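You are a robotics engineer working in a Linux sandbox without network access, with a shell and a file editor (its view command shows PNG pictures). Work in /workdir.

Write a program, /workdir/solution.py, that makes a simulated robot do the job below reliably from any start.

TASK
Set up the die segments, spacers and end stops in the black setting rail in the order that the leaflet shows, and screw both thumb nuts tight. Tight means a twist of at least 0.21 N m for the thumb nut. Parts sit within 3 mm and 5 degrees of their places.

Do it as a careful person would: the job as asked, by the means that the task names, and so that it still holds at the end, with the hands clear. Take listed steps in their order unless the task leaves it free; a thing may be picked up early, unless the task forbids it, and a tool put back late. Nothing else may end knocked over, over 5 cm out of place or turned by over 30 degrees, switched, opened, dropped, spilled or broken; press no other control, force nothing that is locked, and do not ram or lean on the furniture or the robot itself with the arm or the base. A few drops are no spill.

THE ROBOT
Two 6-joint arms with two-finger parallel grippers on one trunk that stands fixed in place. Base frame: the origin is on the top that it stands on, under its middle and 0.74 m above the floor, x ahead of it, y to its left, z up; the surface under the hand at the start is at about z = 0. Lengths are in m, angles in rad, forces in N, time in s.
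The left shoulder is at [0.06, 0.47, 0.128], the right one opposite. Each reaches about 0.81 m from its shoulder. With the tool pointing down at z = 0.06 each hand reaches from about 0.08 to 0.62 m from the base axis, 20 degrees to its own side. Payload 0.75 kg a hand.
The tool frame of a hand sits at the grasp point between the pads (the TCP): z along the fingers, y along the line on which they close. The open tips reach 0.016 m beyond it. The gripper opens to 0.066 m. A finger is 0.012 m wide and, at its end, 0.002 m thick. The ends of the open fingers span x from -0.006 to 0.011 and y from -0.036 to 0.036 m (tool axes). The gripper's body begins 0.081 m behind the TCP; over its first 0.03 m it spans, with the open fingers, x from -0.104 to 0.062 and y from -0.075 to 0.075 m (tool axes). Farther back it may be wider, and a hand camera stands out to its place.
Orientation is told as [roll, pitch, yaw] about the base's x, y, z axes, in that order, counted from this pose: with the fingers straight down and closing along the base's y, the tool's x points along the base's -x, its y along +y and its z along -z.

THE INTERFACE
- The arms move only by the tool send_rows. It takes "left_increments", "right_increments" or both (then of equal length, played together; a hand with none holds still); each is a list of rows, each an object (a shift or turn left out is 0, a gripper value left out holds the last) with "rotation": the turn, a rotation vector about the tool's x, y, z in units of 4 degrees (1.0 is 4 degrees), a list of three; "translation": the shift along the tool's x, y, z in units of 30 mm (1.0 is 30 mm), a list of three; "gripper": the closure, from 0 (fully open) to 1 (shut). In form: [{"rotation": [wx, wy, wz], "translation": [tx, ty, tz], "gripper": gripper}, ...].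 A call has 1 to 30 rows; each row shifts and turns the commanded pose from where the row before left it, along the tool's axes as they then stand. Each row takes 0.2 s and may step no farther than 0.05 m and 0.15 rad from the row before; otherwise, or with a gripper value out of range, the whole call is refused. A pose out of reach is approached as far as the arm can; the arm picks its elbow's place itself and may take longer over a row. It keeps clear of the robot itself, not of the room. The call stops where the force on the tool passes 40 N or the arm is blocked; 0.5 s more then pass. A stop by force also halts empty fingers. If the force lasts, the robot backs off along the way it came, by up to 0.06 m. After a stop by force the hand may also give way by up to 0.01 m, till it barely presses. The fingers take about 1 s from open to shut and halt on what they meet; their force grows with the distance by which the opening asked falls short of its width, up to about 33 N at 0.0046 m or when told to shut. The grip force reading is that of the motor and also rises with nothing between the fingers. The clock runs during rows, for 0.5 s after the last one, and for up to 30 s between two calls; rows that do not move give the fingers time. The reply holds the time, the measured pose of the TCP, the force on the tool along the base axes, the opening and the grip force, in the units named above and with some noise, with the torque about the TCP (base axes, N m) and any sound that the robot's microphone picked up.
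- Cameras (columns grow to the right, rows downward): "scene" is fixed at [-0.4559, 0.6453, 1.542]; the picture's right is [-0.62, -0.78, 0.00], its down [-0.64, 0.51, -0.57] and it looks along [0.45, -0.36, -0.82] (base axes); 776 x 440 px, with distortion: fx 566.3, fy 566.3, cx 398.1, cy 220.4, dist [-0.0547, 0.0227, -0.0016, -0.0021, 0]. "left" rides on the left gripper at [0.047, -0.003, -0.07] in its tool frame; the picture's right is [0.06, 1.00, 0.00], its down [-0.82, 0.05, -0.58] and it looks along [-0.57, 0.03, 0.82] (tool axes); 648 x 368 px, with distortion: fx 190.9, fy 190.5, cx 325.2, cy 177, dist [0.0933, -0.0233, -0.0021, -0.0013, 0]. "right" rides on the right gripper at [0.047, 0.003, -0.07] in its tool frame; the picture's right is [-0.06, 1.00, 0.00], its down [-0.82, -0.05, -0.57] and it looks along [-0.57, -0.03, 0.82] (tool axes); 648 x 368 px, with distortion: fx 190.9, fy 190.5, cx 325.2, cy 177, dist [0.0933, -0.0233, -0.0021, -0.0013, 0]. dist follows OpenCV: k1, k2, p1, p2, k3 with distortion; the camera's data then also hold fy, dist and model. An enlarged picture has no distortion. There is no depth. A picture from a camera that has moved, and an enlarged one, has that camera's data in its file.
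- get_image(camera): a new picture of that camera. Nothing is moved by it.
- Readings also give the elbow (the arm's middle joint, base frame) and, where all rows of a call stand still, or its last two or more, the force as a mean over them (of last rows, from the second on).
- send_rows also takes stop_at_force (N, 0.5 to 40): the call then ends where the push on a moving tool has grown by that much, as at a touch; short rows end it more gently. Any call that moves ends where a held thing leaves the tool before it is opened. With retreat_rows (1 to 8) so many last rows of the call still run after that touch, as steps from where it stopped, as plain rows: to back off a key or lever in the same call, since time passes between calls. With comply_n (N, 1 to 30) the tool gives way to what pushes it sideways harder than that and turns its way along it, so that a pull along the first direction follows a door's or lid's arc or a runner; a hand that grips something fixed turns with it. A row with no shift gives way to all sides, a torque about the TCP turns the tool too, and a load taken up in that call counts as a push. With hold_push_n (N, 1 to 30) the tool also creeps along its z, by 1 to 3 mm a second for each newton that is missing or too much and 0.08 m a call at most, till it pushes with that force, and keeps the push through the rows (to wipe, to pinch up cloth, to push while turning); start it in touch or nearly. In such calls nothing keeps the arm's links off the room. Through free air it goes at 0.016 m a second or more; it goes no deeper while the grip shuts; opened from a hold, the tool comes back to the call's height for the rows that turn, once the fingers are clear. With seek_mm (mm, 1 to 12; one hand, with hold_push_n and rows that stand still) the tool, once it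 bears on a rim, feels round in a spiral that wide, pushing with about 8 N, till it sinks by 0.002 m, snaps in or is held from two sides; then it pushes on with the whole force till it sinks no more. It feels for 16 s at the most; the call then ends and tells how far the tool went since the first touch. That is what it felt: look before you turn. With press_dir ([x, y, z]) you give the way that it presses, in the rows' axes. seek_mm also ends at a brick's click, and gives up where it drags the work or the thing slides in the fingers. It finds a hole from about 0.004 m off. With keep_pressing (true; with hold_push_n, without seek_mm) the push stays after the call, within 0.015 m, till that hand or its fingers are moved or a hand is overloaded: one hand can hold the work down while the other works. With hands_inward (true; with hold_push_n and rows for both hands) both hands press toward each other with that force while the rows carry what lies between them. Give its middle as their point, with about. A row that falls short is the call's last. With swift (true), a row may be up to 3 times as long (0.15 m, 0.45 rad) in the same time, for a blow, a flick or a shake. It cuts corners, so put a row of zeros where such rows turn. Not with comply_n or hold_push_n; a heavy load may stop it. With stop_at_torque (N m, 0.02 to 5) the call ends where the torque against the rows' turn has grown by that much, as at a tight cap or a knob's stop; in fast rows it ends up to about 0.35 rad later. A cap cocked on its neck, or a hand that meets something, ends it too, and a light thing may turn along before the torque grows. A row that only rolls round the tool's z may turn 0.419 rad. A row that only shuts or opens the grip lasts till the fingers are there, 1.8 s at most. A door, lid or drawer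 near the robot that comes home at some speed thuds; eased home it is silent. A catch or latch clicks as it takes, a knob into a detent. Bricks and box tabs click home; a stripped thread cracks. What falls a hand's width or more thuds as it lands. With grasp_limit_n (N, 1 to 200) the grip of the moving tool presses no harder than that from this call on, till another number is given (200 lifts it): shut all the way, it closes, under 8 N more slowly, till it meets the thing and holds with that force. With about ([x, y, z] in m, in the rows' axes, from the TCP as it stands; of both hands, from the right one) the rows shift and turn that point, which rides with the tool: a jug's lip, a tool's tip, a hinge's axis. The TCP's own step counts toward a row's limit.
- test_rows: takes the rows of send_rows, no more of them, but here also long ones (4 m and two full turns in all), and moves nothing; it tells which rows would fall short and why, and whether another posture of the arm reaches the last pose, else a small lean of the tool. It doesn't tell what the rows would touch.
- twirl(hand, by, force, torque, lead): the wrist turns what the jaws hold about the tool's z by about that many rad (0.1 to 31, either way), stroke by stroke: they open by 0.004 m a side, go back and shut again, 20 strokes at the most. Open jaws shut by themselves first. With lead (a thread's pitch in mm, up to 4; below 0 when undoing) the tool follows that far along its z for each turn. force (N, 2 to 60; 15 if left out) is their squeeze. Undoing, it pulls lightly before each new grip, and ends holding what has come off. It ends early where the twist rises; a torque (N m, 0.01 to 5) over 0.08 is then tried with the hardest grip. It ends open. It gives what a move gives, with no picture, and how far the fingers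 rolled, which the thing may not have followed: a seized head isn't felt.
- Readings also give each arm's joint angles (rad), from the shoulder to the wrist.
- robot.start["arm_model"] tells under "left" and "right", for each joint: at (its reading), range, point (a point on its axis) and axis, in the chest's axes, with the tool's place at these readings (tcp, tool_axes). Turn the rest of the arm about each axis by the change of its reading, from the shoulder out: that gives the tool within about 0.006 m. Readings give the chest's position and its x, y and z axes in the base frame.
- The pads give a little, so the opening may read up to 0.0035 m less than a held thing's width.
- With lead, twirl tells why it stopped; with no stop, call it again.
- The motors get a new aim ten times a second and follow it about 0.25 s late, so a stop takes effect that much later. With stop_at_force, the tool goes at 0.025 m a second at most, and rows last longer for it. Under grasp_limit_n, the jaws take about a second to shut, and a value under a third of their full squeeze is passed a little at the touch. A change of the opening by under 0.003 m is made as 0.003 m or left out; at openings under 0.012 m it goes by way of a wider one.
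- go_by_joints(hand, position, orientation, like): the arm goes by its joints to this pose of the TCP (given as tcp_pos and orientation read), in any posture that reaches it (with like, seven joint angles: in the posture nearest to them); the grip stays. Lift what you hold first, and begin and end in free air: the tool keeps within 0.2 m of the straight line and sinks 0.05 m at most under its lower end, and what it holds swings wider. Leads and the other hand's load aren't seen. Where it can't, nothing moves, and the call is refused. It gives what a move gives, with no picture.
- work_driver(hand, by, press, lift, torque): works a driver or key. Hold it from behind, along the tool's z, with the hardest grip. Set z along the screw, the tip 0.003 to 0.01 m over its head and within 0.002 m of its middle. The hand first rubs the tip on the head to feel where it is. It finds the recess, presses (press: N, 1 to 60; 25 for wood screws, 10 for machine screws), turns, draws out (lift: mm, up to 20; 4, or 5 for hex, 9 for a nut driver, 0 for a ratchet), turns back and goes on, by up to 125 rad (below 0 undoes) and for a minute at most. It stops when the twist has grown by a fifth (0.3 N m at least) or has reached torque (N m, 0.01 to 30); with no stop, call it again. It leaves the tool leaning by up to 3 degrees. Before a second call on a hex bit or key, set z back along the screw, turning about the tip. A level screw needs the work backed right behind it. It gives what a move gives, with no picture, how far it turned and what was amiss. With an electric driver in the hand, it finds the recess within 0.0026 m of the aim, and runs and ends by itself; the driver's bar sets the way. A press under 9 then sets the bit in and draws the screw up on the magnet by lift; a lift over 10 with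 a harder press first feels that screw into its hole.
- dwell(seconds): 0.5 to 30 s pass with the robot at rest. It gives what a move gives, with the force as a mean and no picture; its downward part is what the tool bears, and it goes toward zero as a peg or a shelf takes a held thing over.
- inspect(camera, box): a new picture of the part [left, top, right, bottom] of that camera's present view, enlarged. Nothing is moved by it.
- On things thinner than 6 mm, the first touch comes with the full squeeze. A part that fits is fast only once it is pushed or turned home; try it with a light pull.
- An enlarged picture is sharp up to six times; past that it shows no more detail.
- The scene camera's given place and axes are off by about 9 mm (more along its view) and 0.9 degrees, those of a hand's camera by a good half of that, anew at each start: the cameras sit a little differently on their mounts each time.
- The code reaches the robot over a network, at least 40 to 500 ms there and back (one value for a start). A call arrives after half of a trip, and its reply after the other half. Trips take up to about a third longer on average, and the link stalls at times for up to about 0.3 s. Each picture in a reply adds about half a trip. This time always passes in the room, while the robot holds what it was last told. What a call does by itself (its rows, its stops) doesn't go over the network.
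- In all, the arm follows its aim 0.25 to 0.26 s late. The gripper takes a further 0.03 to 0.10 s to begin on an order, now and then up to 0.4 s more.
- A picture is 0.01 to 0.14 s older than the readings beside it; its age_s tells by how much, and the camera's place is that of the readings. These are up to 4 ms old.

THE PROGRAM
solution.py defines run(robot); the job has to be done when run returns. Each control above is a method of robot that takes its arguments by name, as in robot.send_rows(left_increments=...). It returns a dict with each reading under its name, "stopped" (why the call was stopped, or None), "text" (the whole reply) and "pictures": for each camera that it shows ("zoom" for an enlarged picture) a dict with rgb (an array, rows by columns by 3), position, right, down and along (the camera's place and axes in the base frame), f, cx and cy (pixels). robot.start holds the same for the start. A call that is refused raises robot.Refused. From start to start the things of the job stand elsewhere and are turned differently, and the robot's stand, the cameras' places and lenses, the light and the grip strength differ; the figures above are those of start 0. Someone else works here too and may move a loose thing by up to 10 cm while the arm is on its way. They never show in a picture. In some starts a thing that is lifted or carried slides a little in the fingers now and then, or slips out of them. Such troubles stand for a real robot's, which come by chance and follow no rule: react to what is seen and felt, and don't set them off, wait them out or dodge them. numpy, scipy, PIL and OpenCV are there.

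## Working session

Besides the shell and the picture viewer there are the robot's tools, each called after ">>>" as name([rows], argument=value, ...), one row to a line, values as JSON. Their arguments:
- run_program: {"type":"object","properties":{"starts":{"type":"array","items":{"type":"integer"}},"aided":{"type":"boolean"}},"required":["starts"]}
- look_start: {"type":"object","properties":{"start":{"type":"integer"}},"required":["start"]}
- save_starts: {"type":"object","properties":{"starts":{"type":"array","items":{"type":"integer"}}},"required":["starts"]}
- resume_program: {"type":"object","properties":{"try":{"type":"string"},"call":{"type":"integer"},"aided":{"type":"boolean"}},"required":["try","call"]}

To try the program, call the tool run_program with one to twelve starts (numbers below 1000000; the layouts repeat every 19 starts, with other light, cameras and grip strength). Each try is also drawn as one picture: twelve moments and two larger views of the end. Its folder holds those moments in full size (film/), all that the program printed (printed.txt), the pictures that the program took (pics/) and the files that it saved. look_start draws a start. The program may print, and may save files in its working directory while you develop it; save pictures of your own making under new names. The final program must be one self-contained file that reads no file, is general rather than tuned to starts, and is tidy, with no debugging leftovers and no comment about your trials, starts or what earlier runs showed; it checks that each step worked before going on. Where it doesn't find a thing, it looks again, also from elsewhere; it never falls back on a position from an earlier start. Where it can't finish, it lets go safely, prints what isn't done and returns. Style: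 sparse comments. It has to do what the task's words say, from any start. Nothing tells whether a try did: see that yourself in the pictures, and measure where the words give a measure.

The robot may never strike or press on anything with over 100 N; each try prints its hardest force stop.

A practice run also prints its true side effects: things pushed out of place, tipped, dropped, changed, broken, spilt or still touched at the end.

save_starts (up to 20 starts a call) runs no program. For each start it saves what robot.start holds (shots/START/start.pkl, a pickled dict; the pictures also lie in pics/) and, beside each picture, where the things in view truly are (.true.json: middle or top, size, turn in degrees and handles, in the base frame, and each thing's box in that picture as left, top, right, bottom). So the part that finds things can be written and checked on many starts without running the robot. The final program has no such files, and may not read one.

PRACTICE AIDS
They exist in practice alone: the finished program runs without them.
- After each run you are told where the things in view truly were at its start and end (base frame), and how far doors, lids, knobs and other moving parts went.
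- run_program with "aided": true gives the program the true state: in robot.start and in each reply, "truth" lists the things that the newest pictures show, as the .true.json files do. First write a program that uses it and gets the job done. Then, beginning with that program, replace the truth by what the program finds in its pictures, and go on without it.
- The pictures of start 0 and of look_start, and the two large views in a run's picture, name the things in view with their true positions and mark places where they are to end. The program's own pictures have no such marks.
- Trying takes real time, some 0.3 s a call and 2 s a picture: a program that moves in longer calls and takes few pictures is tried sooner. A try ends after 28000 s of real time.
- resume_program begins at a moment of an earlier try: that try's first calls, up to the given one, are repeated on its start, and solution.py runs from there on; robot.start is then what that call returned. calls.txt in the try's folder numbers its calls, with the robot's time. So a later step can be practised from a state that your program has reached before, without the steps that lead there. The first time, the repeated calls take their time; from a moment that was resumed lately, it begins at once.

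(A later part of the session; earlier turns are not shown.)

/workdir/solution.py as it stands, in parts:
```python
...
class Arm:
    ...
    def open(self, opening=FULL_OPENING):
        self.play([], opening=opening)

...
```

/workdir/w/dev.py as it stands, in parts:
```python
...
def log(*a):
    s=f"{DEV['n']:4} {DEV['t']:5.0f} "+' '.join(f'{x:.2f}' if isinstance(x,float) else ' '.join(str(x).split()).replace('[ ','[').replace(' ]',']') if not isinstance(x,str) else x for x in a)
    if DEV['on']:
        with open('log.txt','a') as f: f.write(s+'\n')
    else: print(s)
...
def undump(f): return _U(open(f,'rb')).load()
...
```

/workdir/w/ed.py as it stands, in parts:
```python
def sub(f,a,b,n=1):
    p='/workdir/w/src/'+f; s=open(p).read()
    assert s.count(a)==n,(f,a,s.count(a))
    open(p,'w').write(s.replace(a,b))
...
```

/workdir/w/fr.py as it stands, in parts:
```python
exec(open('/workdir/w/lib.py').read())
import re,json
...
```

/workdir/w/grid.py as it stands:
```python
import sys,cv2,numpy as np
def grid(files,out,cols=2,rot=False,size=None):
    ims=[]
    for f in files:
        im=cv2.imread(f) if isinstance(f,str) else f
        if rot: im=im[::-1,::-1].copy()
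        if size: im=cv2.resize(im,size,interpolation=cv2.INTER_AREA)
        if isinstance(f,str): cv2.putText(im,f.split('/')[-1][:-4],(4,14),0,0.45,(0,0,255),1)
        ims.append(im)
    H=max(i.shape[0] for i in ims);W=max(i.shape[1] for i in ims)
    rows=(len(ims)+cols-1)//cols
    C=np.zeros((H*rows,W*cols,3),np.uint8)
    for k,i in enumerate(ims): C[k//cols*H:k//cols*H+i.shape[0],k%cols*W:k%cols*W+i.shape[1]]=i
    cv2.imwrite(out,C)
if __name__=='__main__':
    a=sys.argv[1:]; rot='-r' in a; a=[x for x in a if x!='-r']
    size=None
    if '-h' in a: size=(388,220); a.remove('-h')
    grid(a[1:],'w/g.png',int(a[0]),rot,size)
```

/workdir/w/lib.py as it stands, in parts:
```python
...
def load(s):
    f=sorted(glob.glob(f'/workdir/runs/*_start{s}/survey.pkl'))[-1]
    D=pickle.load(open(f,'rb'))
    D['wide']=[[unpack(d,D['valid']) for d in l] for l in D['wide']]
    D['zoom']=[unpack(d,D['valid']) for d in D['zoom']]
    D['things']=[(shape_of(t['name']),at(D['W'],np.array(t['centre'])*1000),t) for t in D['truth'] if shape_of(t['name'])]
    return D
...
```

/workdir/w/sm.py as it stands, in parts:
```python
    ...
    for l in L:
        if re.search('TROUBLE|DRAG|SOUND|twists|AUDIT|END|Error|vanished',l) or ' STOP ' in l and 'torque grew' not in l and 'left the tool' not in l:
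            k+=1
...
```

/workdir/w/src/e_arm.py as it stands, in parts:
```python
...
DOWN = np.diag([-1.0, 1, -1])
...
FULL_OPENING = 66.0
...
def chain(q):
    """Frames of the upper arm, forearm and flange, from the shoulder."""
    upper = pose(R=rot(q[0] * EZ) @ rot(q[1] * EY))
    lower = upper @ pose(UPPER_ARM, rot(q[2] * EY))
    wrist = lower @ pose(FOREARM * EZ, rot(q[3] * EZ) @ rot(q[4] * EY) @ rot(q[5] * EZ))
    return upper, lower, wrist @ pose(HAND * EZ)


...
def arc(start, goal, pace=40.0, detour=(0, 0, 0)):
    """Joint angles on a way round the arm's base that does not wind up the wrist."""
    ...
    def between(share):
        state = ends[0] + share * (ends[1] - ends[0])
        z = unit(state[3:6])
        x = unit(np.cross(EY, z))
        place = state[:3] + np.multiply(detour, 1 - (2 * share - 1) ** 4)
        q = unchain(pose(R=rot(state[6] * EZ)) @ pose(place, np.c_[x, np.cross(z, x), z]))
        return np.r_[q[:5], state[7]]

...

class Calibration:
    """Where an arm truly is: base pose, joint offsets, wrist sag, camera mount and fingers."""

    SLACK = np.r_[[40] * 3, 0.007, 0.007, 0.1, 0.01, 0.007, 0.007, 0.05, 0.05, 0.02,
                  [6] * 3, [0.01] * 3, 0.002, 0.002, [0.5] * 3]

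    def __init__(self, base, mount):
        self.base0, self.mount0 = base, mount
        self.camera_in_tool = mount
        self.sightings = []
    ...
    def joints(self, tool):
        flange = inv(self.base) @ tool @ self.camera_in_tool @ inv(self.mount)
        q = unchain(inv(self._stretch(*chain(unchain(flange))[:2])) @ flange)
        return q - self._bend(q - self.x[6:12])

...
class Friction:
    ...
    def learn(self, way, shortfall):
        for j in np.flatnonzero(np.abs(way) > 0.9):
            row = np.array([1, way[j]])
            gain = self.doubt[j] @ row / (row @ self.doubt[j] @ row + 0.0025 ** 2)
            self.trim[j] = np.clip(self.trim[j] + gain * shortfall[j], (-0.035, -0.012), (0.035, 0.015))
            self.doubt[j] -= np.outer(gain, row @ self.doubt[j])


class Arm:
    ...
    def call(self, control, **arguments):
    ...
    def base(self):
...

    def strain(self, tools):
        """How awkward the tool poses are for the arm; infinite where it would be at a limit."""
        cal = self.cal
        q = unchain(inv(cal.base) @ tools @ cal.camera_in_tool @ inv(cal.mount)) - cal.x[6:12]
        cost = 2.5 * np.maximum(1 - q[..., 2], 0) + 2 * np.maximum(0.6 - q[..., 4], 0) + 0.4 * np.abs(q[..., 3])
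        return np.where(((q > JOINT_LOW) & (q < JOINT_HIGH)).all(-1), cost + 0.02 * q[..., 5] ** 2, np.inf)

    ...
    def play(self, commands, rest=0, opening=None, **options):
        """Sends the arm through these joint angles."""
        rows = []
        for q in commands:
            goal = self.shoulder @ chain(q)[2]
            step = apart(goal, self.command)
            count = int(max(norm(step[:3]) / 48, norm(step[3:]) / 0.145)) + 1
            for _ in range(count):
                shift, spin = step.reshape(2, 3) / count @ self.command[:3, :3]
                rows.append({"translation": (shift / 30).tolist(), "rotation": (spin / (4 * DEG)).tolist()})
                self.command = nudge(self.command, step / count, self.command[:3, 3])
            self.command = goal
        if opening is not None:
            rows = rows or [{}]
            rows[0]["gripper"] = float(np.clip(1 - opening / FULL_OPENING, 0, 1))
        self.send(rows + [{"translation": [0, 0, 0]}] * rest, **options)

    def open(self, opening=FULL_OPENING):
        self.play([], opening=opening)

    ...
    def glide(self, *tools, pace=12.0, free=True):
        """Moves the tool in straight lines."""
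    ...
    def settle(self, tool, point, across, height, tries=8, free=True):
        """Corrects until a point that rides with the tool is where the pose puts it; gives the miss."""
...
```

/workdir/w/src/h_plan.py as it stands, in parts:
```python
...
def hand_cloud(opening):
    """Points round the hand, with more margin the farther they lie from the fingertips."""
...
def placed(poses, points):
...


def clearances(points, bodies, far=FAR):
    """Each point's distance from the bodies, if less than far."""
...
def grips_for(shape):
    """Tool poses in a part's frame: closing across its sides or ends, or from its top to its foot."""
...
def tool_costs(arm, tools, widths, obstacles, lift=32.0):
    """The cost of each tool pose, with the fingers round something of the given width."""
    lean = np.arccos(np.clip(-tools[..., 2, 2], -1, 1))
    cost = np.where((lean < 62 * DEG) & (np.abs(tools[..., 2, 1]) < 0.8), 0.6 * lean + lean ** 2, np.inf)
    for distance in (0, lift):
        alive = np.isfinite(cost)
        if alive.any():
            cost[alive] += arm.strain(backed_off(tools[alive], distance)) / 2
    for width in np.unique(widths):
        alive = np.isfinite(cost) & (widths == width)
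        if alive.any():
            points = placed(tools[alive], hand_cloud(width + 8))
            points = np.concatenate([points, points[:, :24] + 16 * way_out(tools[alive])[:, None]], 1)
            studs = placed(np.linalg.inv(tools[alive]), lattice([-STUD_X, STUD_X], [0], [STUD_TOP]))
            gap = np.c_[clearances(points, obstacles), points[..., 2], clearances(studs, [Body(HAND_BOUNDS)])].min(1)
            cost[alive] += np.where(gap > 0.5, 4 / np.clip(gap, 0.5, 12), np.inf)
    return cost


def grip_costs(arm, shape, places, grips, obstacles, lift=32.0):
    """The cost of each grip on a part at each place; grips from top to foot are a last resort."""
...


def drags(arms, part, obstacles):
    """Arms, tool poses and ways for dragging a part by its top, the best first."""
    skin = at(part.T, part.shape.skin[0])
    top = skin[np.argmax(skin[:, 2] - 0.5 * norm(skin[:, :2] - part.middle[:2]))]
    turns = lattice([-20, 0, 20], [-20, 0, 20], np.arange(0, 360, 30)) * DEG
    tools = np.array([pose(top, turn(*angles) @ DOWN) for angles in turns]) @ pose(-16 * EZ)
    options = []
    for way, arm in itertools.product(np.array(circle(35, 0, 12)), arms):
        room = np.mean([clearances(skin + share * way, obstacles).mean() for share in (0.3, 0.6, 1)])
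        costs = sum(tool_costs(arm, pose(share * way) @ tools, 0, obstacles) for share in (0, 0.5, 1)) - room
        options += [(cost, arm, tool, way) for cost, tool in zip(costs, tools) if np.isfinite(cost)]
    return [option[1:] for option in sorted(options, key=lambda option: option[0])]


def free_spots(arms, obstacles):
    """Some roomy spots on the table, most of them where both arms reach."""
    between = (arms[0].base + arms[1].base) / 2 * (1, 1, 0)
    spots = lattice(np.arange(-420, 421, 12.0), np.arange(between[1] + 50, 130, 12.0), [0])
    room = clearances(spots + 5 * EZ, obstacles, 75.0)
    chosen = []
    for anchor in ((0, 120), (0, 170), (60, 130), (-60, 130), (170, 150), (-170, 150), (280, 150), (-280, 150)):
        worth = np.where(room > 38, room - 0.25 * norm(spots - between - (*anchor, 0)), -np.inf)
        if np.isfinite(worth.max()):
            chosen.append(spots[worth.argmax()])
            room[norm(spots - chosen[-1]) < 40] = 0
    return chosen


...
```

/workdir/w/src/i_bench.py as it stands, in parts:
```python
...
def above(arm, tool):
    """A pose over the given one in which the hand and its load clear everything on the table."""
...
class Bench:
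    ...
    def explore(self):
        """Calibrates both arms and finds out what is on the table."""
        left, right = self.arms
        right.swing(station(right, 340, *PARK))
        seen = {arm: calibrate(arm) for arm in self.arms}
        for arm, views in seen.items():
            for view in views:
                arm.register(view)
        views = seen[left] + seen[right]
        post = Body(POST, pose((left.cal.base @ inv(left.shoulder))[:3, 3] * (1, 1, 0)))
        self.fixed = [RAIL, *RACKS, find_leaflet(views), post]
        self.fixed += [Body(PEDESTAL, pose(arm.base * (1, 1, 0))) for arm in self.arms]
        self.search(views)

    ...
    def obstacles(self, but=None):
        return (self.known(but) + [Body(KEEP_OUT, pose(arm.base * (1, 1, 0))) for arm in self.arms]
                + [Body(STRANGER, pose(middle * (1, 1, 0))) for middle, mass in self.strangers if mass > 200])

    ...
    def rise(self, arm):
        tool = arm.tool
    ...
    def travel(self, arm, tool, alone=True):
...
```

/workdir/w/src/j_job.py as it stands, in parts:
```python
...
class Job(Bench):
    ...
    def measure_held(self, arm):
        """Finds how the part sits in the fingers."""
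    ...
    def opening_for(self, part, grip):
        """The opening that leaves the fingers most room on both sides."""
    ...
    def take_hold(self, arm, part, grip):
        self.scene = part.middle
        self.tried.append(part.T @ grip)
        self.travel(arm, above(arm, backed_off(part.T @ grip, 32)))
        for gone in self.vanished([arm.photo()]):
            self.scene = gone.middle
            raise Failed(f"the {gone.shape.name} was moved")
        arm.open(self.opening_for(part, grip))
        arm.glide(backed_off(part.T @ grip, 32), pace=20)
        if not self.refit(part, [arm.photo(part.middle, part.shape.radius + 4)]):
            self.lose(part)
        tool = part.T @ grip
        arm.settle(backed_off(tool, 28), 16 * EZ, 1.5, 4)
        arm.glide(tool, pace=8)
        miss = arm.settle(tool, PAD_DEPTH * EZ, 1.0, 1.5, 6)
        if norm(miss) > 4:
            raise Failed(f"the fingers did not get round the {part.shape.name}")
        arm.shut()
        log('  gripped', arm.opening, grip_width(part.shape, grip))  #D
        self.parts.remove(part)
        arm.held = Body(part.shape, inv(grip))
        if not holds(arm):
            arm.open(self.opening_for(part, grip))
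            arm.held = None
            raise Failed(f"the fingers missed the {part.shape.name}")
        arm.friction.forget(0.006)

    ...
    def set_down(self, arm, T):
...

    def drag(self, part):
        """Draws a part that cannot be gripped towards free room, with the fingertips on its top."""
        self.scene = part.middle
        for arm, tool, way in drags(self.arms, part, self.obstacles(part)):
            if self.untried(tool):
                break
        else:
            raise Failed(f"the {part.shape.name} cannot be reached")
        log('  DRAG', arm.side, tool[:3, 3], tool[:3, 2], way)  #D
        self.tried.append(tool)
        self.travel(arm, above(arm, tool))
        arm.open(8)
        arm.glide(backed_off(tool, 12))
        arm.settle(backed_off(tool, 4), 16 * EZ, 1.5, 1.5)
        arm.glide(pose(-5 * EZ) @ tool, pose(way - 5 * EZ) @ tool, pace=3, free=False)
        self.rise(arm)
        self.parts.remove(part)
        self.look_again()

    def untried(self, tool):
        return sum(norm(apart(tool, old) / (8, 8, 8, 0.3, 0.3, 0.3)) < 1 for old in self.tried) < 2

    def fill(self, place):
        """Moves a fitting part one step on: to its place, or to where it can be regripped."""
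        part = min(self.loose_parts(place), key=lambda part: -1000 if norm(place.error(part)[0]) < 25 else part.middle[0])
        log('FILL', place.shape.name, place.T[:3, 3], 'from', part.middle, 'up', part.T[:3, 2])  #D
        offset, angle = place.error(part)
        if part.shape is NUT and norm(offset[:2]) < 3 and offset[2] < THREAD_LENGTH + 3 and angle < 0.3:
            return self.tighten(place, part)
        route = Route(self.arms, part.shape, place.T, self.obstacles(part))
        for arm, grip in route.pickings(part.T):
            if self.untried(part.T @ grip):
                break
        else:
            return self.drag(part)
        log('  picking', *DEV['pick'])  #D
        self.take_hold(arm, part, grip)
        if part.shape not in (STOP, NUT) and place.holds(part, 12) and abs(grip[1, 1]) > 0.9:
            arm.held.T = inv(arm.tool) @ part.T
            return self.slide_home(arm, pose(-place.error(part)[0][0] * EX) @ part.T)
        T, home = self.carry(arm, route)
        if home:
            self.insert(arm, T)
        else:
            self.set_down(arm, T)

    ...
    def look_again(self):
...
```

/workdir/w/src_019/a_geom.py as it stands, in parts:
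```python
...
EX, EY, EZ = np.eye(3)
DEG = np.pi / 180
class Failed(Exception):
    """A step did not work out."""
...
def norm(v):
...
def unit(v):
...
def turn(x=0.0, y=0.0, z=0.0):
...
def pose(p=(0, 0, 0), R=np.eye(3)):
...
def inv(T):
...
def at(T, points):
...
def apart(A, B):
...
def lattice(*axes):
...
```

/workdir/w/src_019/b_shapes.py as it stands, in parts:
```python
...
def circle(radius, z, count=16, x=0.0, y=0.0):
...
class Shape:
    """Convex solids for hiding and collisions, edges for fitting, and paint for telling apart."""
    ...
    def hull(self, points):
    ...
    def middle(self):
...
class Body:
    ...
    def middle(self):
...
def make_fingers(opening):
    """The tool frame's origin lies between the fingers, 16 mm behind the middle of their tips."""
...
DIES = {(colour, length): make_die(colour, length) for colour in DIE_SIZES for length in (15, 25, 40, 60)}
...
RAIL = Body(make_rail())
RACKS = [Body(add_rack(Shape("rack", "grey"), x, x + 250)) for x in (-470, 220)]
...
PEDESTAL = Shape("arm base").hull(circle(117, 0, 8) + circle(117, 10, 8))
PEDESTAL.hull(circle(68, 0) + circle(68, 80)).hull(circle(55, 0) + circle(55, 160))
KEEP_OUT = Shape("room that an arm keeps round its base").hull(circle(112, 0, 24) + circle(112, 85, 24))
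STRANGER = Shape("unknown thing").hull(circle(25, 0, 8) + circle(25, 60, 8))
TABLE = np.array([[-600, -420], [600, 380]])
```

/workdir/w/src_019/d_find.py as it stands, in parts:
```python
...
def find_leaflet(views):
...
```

View /workdir/w/g.png

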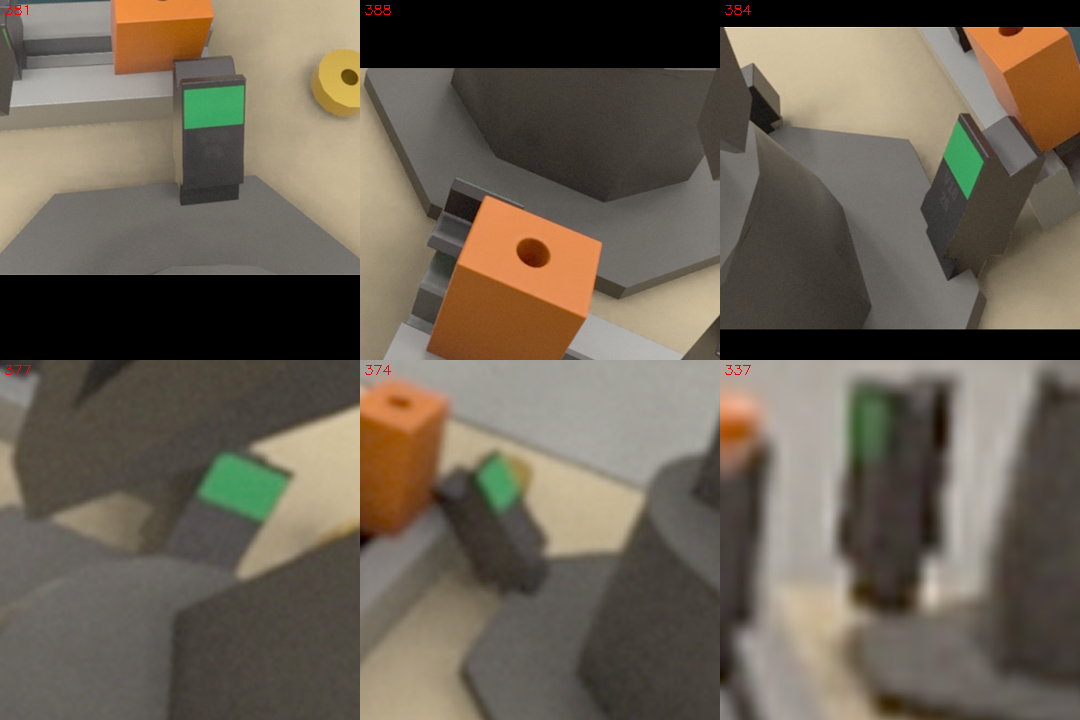

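```bash
cd /workdir && tail -60 runs/014_start16/solution.py; python3 - <<'EOF'
import pickle
T=pickle.load(open('/workdir/runs/014_start16/tests.pkl','rb'))
print(type(T),len(T)); 
for t in (T if isinstance(T,list) else list(T.items()))[:4]: print(str(t)[:700])
EOF
grep ' right send' runs/020_start16/calls.log | awk '$1<372' | sed 's/.* q \[\([^,]*\),.*/\1/' | sort -g | sed -n '1,2p;$p'
```

```text
        for u in edge_points(v,b,others,5)[1]: cv2.circle(im,(int(round(u[0])),int(round(u[1]))),int(v.valid is None and b is bodies[0]),col,-1)
    return im[::-1,::-1]
def log_fit(kind,fit,guess,views,others,tool=np.eye(4)):
    R=tool[:3,:3]
    log('   ',kind,fit.shape.name[:9],'n',fit.count,'sup',float(fit.support),'moved',(fit.middle-guess.middle)@R,rotvec(fit.T@inv(guess.T))@R/DEG,'at',fit.middle)
    if DEV['on']:
        cv2.imwrite(f'o{views[0].n:04}_{kind}.jpg',overlay(views[0],[fit],others))
        dump(dict(fit=Body(fit.shape,fit.T),guess=Body(guess.shape,guess.T),others=[Body(b.shape,b.T) for b in others],views=[v.n for v in views]),f'f{views[0].n:04}_{kind}.pk')
def log_identify(m,views,best,leaning):
    if best is None: return log('    identify none',m,leaning)
    riv=max([g.merit for g in best.fits if g.shape is not best.shape or norm(g.middle-best.middle)>3],default=0); del best.fits
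    log('    identify',best.shape.name[:9],best.middle,'up',best.T[:3,2],'sup',float(best.support),'paint',float(best.paint),'merit',int(best.merit),'rival',float(riv/best.merit),leaning)
def log_rail(job,arm):
    v=arm.photo(); o=job.parts+[Body(arm.held.shape,arm.tool@arm.held.T,1)]; p=(arm.tool@arm.held.T)[:3,3]
    f=Fit(RAIL.shape,np.eye(4),[v],o,[2]*3+[.01]*3,(3,1.5,.8),p)
    log('    rail n',f.count,'sup',float(f.support),at(f.T,p)-p,rotvec(f.T)/DEG); cv2.imwrite(f'o{v.n:04}_rail.jpg',overlay(v,[f],o))
def checkpoint(job):
    dump(job,f"c{DEV['n']:04}.pk"); log('CHECKPOINT real',int(time.time()-DEV['t0']),'cpu',int(time.process_time()))
def run(robot):
    DEV.update(robot=robot,on=True); cv2.setNumThreads(1)
    try:
        if RESUME:
            job=undump(RESUME); DEV['n']=int(RESUME[-7:-3])
            for a in job.arms: a.note(robot.start)
        else:
            job=Job(robot); job.prepare()
        job.work()
    except Exception:
        log(traceback.format_exc())
    print('\n'*3000)
STEPS=60
RESUME=None
def _work(self):
    arm=self.arms[1]; rng=np.random.default_rng(1); out=[]
    arm.swing(unchain(inv(arm.shoulder)@pose(arm.shoulder[:3,3]*(1,1,0)+(260,0,130),DOWN)))
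    base=arm.shoulder[:3,3]*(1,1,0)
    def ok(Ts):
        rows=[]; last=arm.command
        for T in Ts:
            shift,spin=apart(T,last).reshape(2,3)@last[:3,:3]; last=T
            rows.append({"translation": (shift / 30).tolist(), "rotation": (spin / (4 * DEG)).tolist()})
        return arm.robot.test_rows(right_increments=rows)['text']
    for i in range(330):
        if i==300: arm.open(30); rng=np.random.default_rng(1)
        while True:
            h=rng.uniform(-1.5,1.5); z=rng.uniform(10,150)
            lean=rng.uniform(0,1)*1.0; a=rng.uniform(0,6.3); R=rot(lean*np.array([np.cos(a),np.sin(a),0]))@turn(z=rng.uniform(0,6.3))@DOWN
            F=lambda r:pose(base+(r*np.cos(h),r*np.sin(h),z),R)
            qs=unchain(inv(arm.shoulder)@np.array([F(r) for r in (110,170,240)]))
            if ((qs>JOINT_LOW-(0,.2,0,0,.2,0))&(qs<JOINT_HIGH)).all() and np.ptp(qs[:,5])<2: break
        way=[arm.shoulder@chain(arm.q+(qs[2]-arm.q)*s)[2] for s in (.33,.67,1)]
        lo,hi=80,240; txt=''
        if 'every' not in ok(way): continue
        for _ in range(7):
            m=(lo+hi)/2; t=ok(way+[F(m)])
            if 'every' in t: hi=m
            else: lo=m; txt=t
        out.append((i,inv(arm.shoulder)@F(hi),hi,txt))
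    pickle.dump(out,open('tests.pkl','wb'))
Job.work=_work; Job.prepare=lambda s:0
<class 'list'> 329
(0, array([[ 3.86040966e-01, -9.21461452e-01,  4.33723998e-02,
         8.11989090e+01],
       [-9.15919260e-01, -3.77272641e-01,  1.36957159e-01,
         2.88091702e+00],
       [-1.09837523e-01, -9.25966904e-02, -9.89626986e-01,
         1.49649175e+01],
       [ 0.00000000e+00,  0.00000000e+00,  0.00000000e+00,
         1.00000000e+00]]), 81.25, '')
(1, array([[-9.81145969e-01, -1.46995993e-01,  1.25478145e-01,
         7.91100120e+01],
       [-1.84244462e-01,  9.07465954e-01, -3.77570551e-01,
        -1.85248077e+01],
       [-5.83657869e-02, -3.93570478e-01, -9.17439760e-01,
        -2.22163687e+00],
       [ 0.00000000e+00,  0.00000000e+00,  0.00000000e+00,
         1.00000000e+00]]), 81.25, '')
(2, array([[ 3.28450243e-01, -8.91031394e-01,  3.13342455e-01,
         1.15914296e+02],
       [-9.44124745e-01, -3.19331345e-01,  8.15840555e-02,
         1.10289963e+02],
       [ 2.73661128e-02, -3.22630668e-01, -9.46129245e-01,
        -4.27599361e+01],
       [ 0.00000000e+00,  0.00000000e+00,  0.00000000e+00,
         1.00000000e+00]]), 160.0, "right hand would fall short: row 4 (row 4: the arm would meet the robot's body; short by 0.004 m and 0.0 rad; no clear posture reaches the last pose from here; it does with the tool turned by [-0.227, 0.122, -0.07] rad about the base axes)")
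(3, array([[ 5.38456087e-02, -9.25048874e-01, -3.76012275e-01,
         1.44829147e+02],
       [-9.88379411e-01, -1.02979941e-01,  1.11809083e-01,
        -2.03366854e+01],
       [-1.42150588e-01,  3.65622363e-01, -9.19844279e-01,
        -9.93341624e+01],
       [ 0.00000000e+00,  0.00000000e+00,  0.00000000e+00,
         1.00000000e+00]]), 146.25, "right hand would fall short: row 4 (row 4: the arm would meet the robot's body; short by 0.004 m and 0.0 rad; no clear posture reaches the last pose from here; it does with the tool turned by [-0.035, 0.524, 0.07] rad about the base axes)")
-0.6803
-0.6678
1.4097
```

```bash
cd /workdir && export OMP_NUM_THREADS=1 OPENBLAS_NUM_THREADS=1; cat > w/r1.py <<'EOF'
exec(open('/workdir/w/lib.py').read())
T=pickle.load(open('/workdir/runs/014_start16/tests.pkl','rb'))
im=np.full((900,1300,3),255,np.uint8)
P=lambda r,z,o=0:(int(o+r*3.2),int(880-z*3.2))
for o in (0,650):
  for r in range(0,200,20): cv2.line(im,P(r,0,o),P(r,270,o),(220,220,220)); cv2.putText(im,str(r),P(r,-4,o),0,.4,(0,0,0))
  for z in range(0,280,20): cv2.line(im,P(0,z,o),P(200,z,o),(220,220,220)); cv2.putText(im,str(z),P(0,z,o),0,.4,(0,0,0))
for i,F,hi,txt in T:
    F=pose((0,0,128))@F; op=66 if i<300 else 30
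    f=make_fingers(op)
    for a,b in f.lines:
        pts=at(F,np.linspace(a,b,5)); r=norm(pts[:,:2])
        for k in range(4): cv2.line(im,P(r[k],pts[k,2]),P(r[k+1],pts[k+1,2]),(255,120,0) if op==66 else (0,0,255))
    if 'body' in txt:
        tips=at(F,[(0,s*op/2,16) for s in (1,-1)]); k=norm(tips[:,:2]).argmin()
        cv2.circle(im,P(norm(tips[k,:2]),tips[k,2],650),2,(255,120,0) if op==66 else (0,0,255),-1)
cv2.imwrite('w/g.png',im)
import re,collections
print(collections.Counter(re.sub(r'[-\d.]+','',t[3])[:110] for t in T).most_common(6))
EOF
python3 w/r1.py
```

```text
[("right hand would fall short: row  (row : the arm would meet the robot's body; short by  m and  rad; no clear p", 264), ('', 57), ("right hand would fall short: row  (row : the arm would meet the robot's body; short by  m and  rad; another po", 8)]
```

View /workdir/w/g.png

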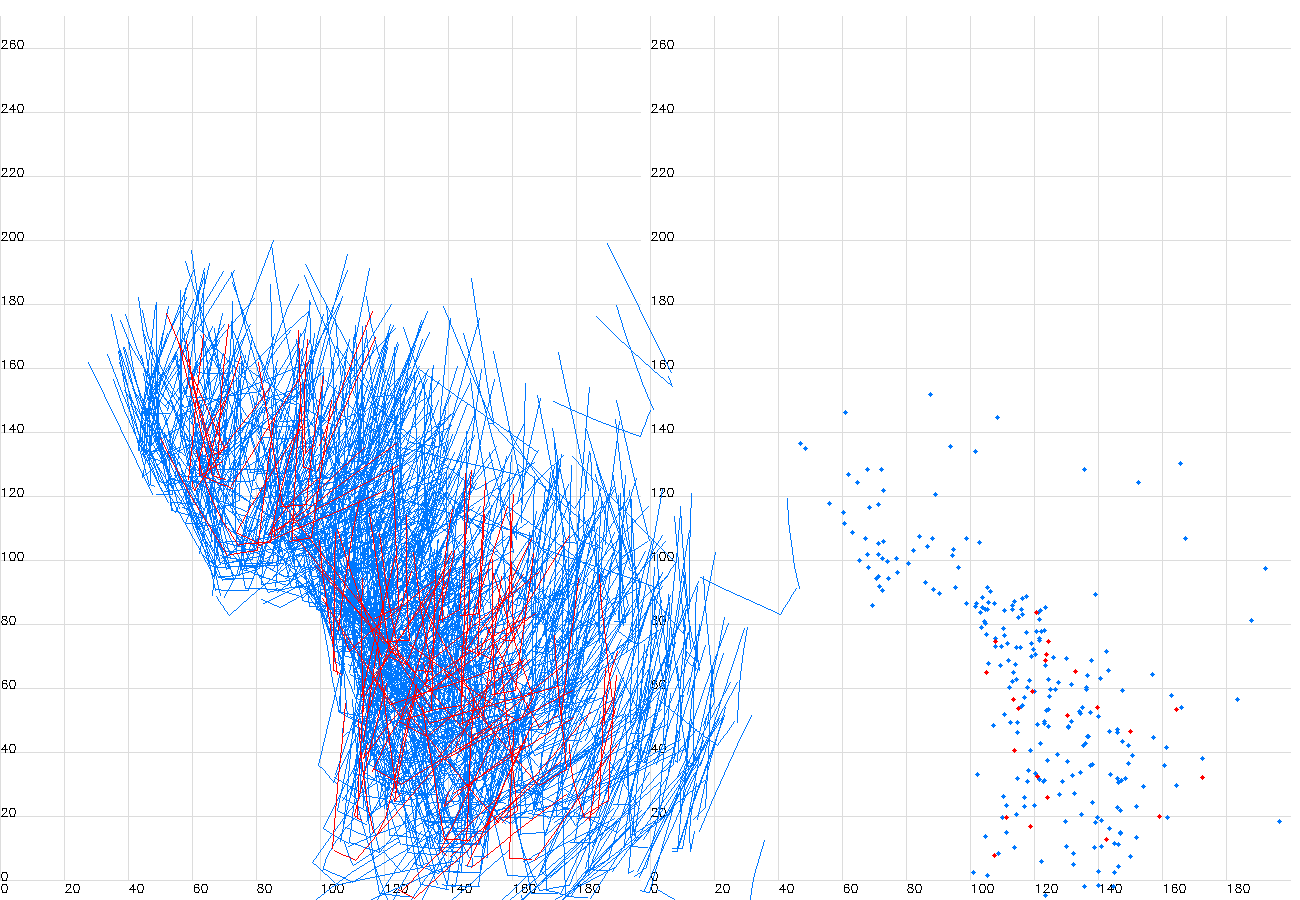

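```bash
cd /workdir && export OMP_NUM_THREADS=1 OPENBLAS_NUM_THREADS=1; cat > w/r1.py <<'EOF'
exec(open('/workdir/w/lib.py').read())
T=pickle.load(open('/workdir/runs/014_start16/tests.pkl','rb'))
im=np.full((600,1100,3),255,np.uint8)
P=lambda x,y:(int(550-y*3),int(590-x*3))
for r in range(0,200,20): cv2.line(im,P(r,-200),P(r,200),(220,220,220)); cv2.putText(im,str(r),P(r,180),0,.4,(0,0,0))
for z in range(-180,200,20): cv2.line(im,P(0,z),P(200,z),(220,220,220)); cv2.putText(im,str(z),P(0,z),0,.4,(0,0,0))
for i,F,hi,txt in T:
    F=pose((0,0,128))@F; op=66 if i<300 else 30
    f=make_fingers(op)
    pts=at(F,np.concatenate([np.linspace(a,b,12) for c in f.corners[::2] for a,b in zip(c[:4],c[4:])]))
    pts=pts[pts[:,2]<75]
    if len(pts) and 'body' in txt:
        k=np.abs(pts[:,:2]).max(1).argmin()
        cv2.circle(im,P(*pts[k,:2]),3,(255,120,0) if op==66 else (0,0,255),-1)
cv2.imwrite('w/g.png',im)
EOF
python3 w/r1.py
```

```text
(no output)
```

View /workdir/w/g.png

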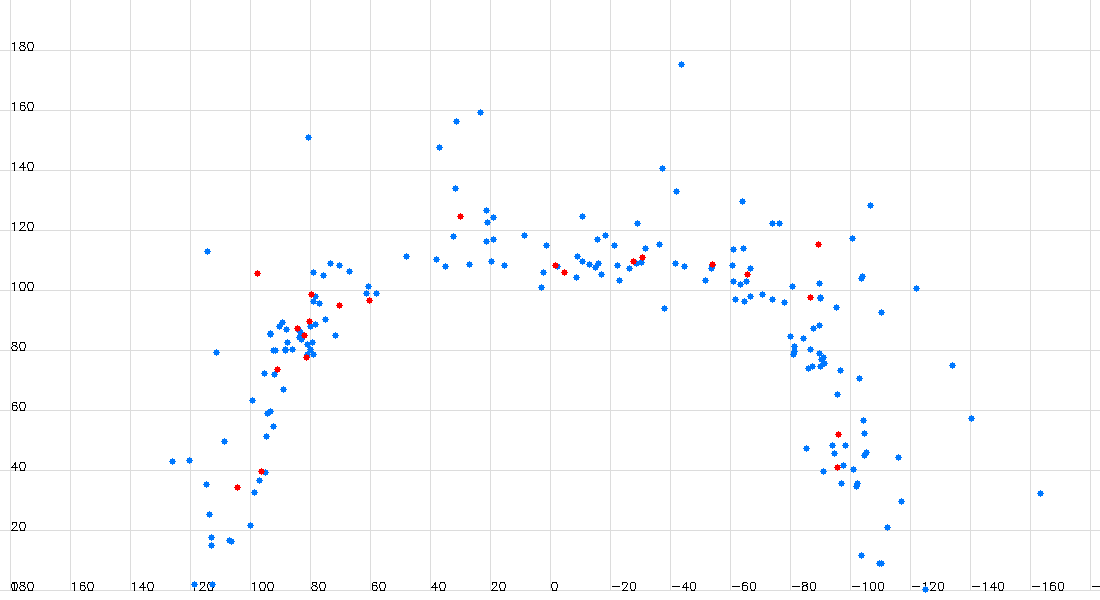

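```bash
cd /workdir && export OMP_NUM_THREADS=1 OPENBLAS_NUM_THREADS=1; cat > w/r2.py <<'EOF'
exec(open('/workdir/w/lib.py').read())
for d in sorted(glob.glob('/workdir/runs/0[12][059]_*')):
    fs=sorted(glob.glob(d+'/c0*.pk'))
    if not fs or '010' in d: continue
    try: job=undump(fs[0])
    except Exception as e: print(d,e); continue
    out=[]
    for arm in job.arms:
        T=pose(arm.base*(1,1,0)+(0,115,50),DOWN)
        C=chain(arm.cal.joints(T))[2]
        out.append(np.r_[at(C,16*EZ)+(0,0,128)-(115,0,34),arm.cal.x[9:11]/DEG])
    print(d[-12:],np.round(out[0],1),np.round(out[1],1))
EOF
python3 w/r2.py
```

```text
s/015_start1 [-9.1 -5.4 -1.6  0.8 -2. ] [-4.  10.1 -0.3 -4.9 -1.5]
/015_start11 [ 9.5 -7.4 -0.6  1.6  2.6] [-10.2   6.8  -0.3  -3.4  -3.1]
/015_start12 [-3.4 -3.  -1.5  0.1 -0.4] [-0.5 -0.6 -0.4 -1.2 -0.5]
/015_start13 [-17.3   5.1  -0.8  -2.5  -4.1] [10.6 -4.7  0.6  0.2  1.6]
/015_start14 [-1.1  1.6 -0.3 -1.5 -1.6] [  1.9 -16.1  -0.7   4.4   0.5]
/015_start15 [-3.2  1.  -1.  -1.4 -1. ] [ 2.1 -1.9 -0.9 -0.8  0.5]
s/015_start5 [ 8.7 -3.  -0.  -0.1  1.7] [-3.1  6.7  0.1 -3.8 -0.6]
s/015_start8 [  1.6 -15.9   0.1   4.4   0.7] [ 2.9 -9.5 -0.4  2.   0.3]
s/019_start1 [-9.1 -5.2 -1.7  0.8 -2. ] [-4.1 10.3 -0.3 -4.9 -1.5]
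/019_start17 [ 8.5  4.4 -0.2 -3.3  1. ] [-11.8  -3.5  -1.3  -0.1  -2.5]
/019_start18 [ -5.4 -13.6   0.2   3.3  -1. ] [ 5.2  5.3 -1.3 -3.6  1.4]
/019_start19 [-2.2 -0.  -2.3 -1.1 -0.3] [ 4.5 -4.8 -1.4  0.5  1.2]
/019_start23 [  0.1 -12.   -1.3   3.    0.5] [10.1  2.2 -0.7 -2.7  2.4]
/019_start29 [12.4 -5.9 -0.5  1.2  3.1] [  5.4 -13.1  -1.9   3.4   1.8]
/019_start31 [-2.5 -4.4 -2.   0.1 -0.5] [-1.  -0.1 -0.3 -1.1 -0.5]
/019_start33 [-2.6  0.3 -0.2 -1.4 -1.4] [  2.2 -15.6  -1.2   4.5   0.5]
/020_start16 [-1.3 -0.6 -0.1 -1.1 -1. ] [ -5.  -10.   -0.7   2.   -1.5]
```

```bash
cd /workdir && cat > /tmp/e2.py <<'EOF'
exec(open('/workdir/w/ed.py').read())
sub('b_shapes.py','''KEEP_OUT = Shape("room that an arm keeps round its base").hull(circle(112, 0, 24) + circle(112, 85, 24))
''','''PLINTH = Shape("foot of an arm's base").hull(circle(94, 0, 24) + circle(94, 24, 24))
KEEP_OUT = Shape("room that a hand keeps round its arm's base").hull(circle(102, 0, 24) + circle(102, 85, 24))
''')
sub('e_arm.py','''class Calibration:
''','''def row(start, step):
    shift, spin = step.reshape(2, 3) @ start[:3, :3]
    return {"translation": (shift / 30).tolist(), "rotation": (spin / (4 * DEG)).tolist()}


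class Calibration:
''')
sub('e_arm.py','''                shift, spin = step.reshape(2, 3) / count @ self.command[:3, :3]
                rows.append({"translation": (shift / 30).tolist(), "rotation": (spin / (4 * DEG)).tolist()})
''','''                rows.append(row(self.command, step / count))
''')
sub('e_arm.py','''            row = np.array([1, way[j]])
            gain = self.doubt[j] @ row / (row @ self.doubt[j] @ row + 0.0025 ** 2)
''','''            terms = np.array([1, way[j]])
            gain = self.doubt[j] @ terms / (terms @ self.doubt[j] @ terms + 0.0025 ** 2)
''')
sub('e_arm.py','np.outer(gain, row @ self.doubt[j])','np.outer(gain, terms @ self.doubt[j])')
sub('e_arm.py','''    def open(self, opening=FULL_OPENING):
''','''    def allows(self, tools, opening):
        """Whether the robot would let the hand through these poses, and a little nearer to its base."""
        inward = (self.base - np.array(tools)[:, :3, 3]) * (1, 1, 0)
        if norm(inward).min() > 190:
            return True
        if not self.held and abs(self.opening - opening) > 3:
            self.open(opening)
        goals = [self.cal.joints(pose(5 * unit(way)) @ tool) for way, tool in zip(inward, tools)]
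        path = [self.command] + [self.shoulder @ chain(q)[2] for q in arc(self.q, goals[0])[::4] + goals]
        rows = [row(start, apart(end, start)) for start, end in zip(path, path[1:])]
        return "would fall short" not in self.call("test_rows", **{self.side + "_increments": rows})["text"]

    def open(self, opening=FULL_OPENING):
''')
sub('h_plan.py','''    for width in np.unique(widths):
''','''    obstacles = obstacles + [Body(KEEP_OUT, pose(arm.base * (1, 1, 0)))]
    for width in np.unique(widths):
''')
sub('i_bench.py','[Body(KEEP_OUT, pose(arm.base * (1, 1, 0))) for arm in self.arms]','[Body(PLINTH, pose(arm.base * (1, 1, 0))) for arm in self.arms]')
between('h_plan.py','def drags(','def free_spots','''def pushes(arm, part, obstacles):
    """Tool poses and ways for pushing a part aside with the fingertips or what they hold, the best first."""
    pusher = at(arm.held.T, arm.held.shape.cloud) if arm.held else hand_cloud(8)[:24]
    skin = at(part.T, part.shape.cloud)
    top = skin[:, 2].max()
    turns = lattice([-20, 0, 20], [-20, 0, 20], np.arange(0, 360, 30)) * DEG
    tools = np.array([pose(R=turn(*angles) @ DOWN) for angles in turns])
    tools[:, 2, 3] = max(top - 12, 4) - placed(tools, pusher)[..., 2].min(1)
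    tips = np.where(placed(tools, pusher)[..., 2:] < top + 2, placed(tools, pusher), np.nan)
    options = []
    for side in np.array(circle(1, 0, 12)):
        across = np.cross(EZ, side)
        behind = (skin @ side).min() - 4 - np.nanmax(tips @ side, 1)
        level = part.middle @ across - np.nanmean(tips @ across, 1)
        for aside, veer in ((0, 0), (7, 0), (-7, 0), (7, 0.5), (-7, -0.5)):
            starts, way = tools.copy(), 45 * turn(z=veer) @ side
            starts[:, :3, 3] += np.outer(behind, side) + np.outer(level + aside, across)
            room = np.mean([clearances(skin + share * way, obstacles).mean() for share in (0.3, 0.6, 1)])
            costs = 0.2 * abs(aside) - room
            for moved in (pose(share * way) @ starts for share in (0, 0.5, 1)):
                free = clearances(placed(moved, pusher), obstacles, 4.0).min(1) > 3
                costs = costs + np.where(free, tool_costs(arm, moved, arm.opening * bool(arm.held), obstacles), np.inf)
            options += [(costs[i], starts[i], way) for i in np.argsort(costs)[:4] if np.isfinite(costs[i])]
    return [option[1:] for option in sorted(options, key=lambda option: option[0])]


''')
between('j_job.py','    def drag(self, part):','    def untried','''    def push(self, arm, part):
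        """Pushes a part towards free room; tells whether the arm could get at it."""
        for tool, way in pushes(arm, part, self.obstacles(part)):
            end = pose(way) @ tool
            if self.untried(tool) and arm.allows([above(arm, tool), tool, end], 8):
                break
        else:
            return False
        log('  PUSH', arm.side, bool(arm.held), tool[:3, 3], tool[:3, 2], way)  #D
        self.scene = part.middle
        self.tried.append(tool)
        self.travel(arm, above(arm, tool))
        if not arm.held:
            arm.open(8)
        arm.glide(pose(20 * EZ) @ tool)
        arm.settle(pose(18 * EZ) @ tool, 16 * EZ, 1.5, 2)
        arm.glide(tool, end, pace=4, free=False)
        self.parts.remove(part)
        self.rise(arm)
        return True

    def dislodge(self, part):
        """Frees a part that cannot be gripped; where the fingertips do not reach it, a loose die lengthens them."""
        arm = min(self.arms, key=lambda arm: norm(arm.base - part.middle))
        if not self.push(arm, part):
            options = []
            for die in self.parts:
                if die.shape.band and self.wanted[die.shape] and die.middle[2] < 33:
                    grips = grips_for(die.shape)
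                    costs = grip_costs(arm, die.shape, die.T[None], grips, self.obstacles(die))[0] + 9 * grips[:, 2, 2]
                    options += [(costs.min(), die, grips[costs.argmin()])] if np.isfinite(costs.min()) else []
            if not options:
                raise Failed(f"the {part.shape.name} cannot be reached")
            _, die, grip = min(options, key=lambda option: option[0])
            self.take_hold(arm, die, grip)
            self.rise(arm)
            self.measure_held(arm)
            self.push(arm, part)
            self.travel(arm, above(arm, die.T @ inv(arm.held.T)))
            self.measure_held(arm)
            self.set_down(arm, die.T)
        self.scene = part.middle
        self.look_again()

''')
sub('j_job.py','''            if self.untried(part.T @ grip):
                break
        else:
            return self.drag(part)
''','''            tool = part.T @ grip
            if self.untried(tool) and arm.allows([above(arm, tool), tool], self.opening_for(part, grip)):
                break
        else:
            return self.dislodge(part)
''')
EOF
python3 /tmp/e2.py; sed -i 's/TROUBLE|DRAG/TROUBLE|PUSH/' w/sm.py
export OMP_NUM_THREADS=1 OPENBLAS_NUM_THREADS=1; cat > w/r3.py <<'EOF'
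exec(open('/workdir/w/lib.py').read())
job=undump('/workdir/runs/020_start16/c0359.pk'); arm=job.arms[1]
for name,x in (('spacer',330),('green 25',437)):
    part=[p for p in job.parts if p.shape.name.startswith(name) and abs(p.middle[0]-x)<20][0]
    print(part.middle,arm.base)
    g=grips_for(part.shape); c=grip_costs(arm,part.shape,part.T[None],g,job.obstacles(part))[0]
    print('grips',np.isfinite(c).sum(),np.sort(c)[:5])
    for held in (None,Body(DIES['green',40],inv(grips_for(DIES['green',40])[0]))):
        arm.held=held; arm.opening=24.; t=time.time(); o=pushes(arm,part,job.obstacles(part)); print(name,bool(held),len(o),time.time()-t)
        for T,w in o[:12:3]: print('  ',T[:3,3],T[:3,2],T[:3,0],w)
    arm.held=None
EOF
python3 w/r3.py
```

```text
[ 329.6 -164.3   21.8] [ 441.4 -204.1  128.3]
grips 5 [0.9 1.2 1.5 1.7 1.9]
spacer False 70 2.0050909519195557
   [ 348.5 -134.1   48.1] [ 0.3 -0.2 -0.9] [ 0.8 -0.5  0.3] [-43.2 -12.7   0. ]
   [ 330.7 -134.3   47.4] [ 0.  0. -1.] [ 0.9 -0.5  0. ] [-31.1 -32.6   0. ]
   [ 329.6 -133.4   48.1] [ 0.3 -0.2 -0.9] [ 0.8 -0.5  0.3] [-31.1 -32.6   0. ]
   [ 314.1 -191.2   48.1] [ 0.3 -0.  -0.9] [ 0.9 -0.   0.3] [-10.6  43.7   0. ]
spacer True 147 2.857710838317871
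   [ 335.1 -131.4   89. ] [ 0.3 -0.2 -0.9] [ 0.8 -0.5  0.3] [-43.2 -12.7   0. ]
   [ 318.2 -194.7   89. ] [ 0.3 -0.  -0.9] [ 0.9 -0.   0.3] [-31.1  32.6   0. ]
   [ 329.  -133.1   85.4] [ 0.  0. -1.] [ 0.9 -0.5  0. ] [-31.1 -32.6   0. ]
   [ 325.1 -185.7   87.7] [ 0.3 -0.3 -0.9] [ 0.9 -0.   0.3] [-31.1  32.6   0. ]
[ 437.7 -113.4   53.4] [ 441.4 -204.1  128.3]
grips 0 [inf inf inf inf inf]
green 25 False 4 1.9084198474884033
   [404.5 -95.2  89.1] [-0.3 -0.2 -0.9] [-0.5  0.9  0. ] [43.7 10.6  0. ]
   [417.5 -80.5  89.1] [-0.3  0.  -0.9] [0. 1. 0.] [ 43.2 -12.7   0. ]
green 25 True 134 3.3012678623199463
   [ 409.8 -119.1  126. ] [ 0.  0. -1.] [-0. -1.  0.] [43.5 11.6  0. ]
   [ 489.2 -118.6  129.6] [-0.3 -0.2 -0.9] [-0.8 -0.5  0.3] [-43.5  11.6   0. ]
   [ 471. -113.  126.] [ 0.  0. -1.] [-0. -1.  0.] [-43.5  11.6   0. ]
   [470.2 -96.3 126. ] [ 0.  0. -1.] [-0.5 -0.9  0. ] [-43.7  10.6   0. ]
```

```bash
cd /workdir && cat > /tmp/e3.py <<'EOF'
exec(open('/workdir/w/ed.py').read())
sub('h_plan.py','''    obstacles = obstacles + [Body(KEEP_OUT, pose(arm.base * (1, 1, 0)))]
''','''    obstacles = obstacles + [arm.at_base(KEEP_OUT)]
''')
sub('h_plan.py','''            room = np.mean([clearances(skin + share * way, obstacles).mean() for share in (0.3, 0.6, 1)])
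            costs = 0.2 * abs(aside) - room
''','''            swept = skin + np.outer([0.3, 0.6, 1], way)[:, None]
            costs = 0.2 * abs(aside) - clearances(swept, obstacles + [arm.at_base(KEEP_OUT)]).mean()
''')
sub('e_arm.py','''    def strain(self, tools):
''','''    def at_base(self, shape):
        return Body(shape, pose(self.base * (1, 1, 0)))

    def strain(self, tools):
''')
sub('i_bench.py','Body(PLINTH, pose(arm.base * (1, 1, 0)))','arm.at_base(PLINTH)')
sub('i_bench.py','''        self.fixed = [RAIL, *RACKS, find_leaflet(views), post]
        self.fixed += [Body(PEDESTAL, pose(arm.base * (1, 1, 0))) for arm in self.arms]
''','''        self.fixed = [RAIL, *RACKS, find_leaflet(views), post, left.at_base(PEDESTAL), right.at_base(PEDESTAL)]
''')
EOF
python3 /tmp/e3.py
cat > w/extra.py <<'EOF'
_w=Job.work; _l=Job.loose_parts
def _work(self):
    self.places=[self.places[9],self.places[11]]; _w(self)
Job.work=_work; Job.audit=lambda s:0
Job.loose_parts=lambda s,p:[x for x in _l(s,p) if x.middle[0]>-300]
EOF
w/mk.sh 14
```

```text
(no output)
```

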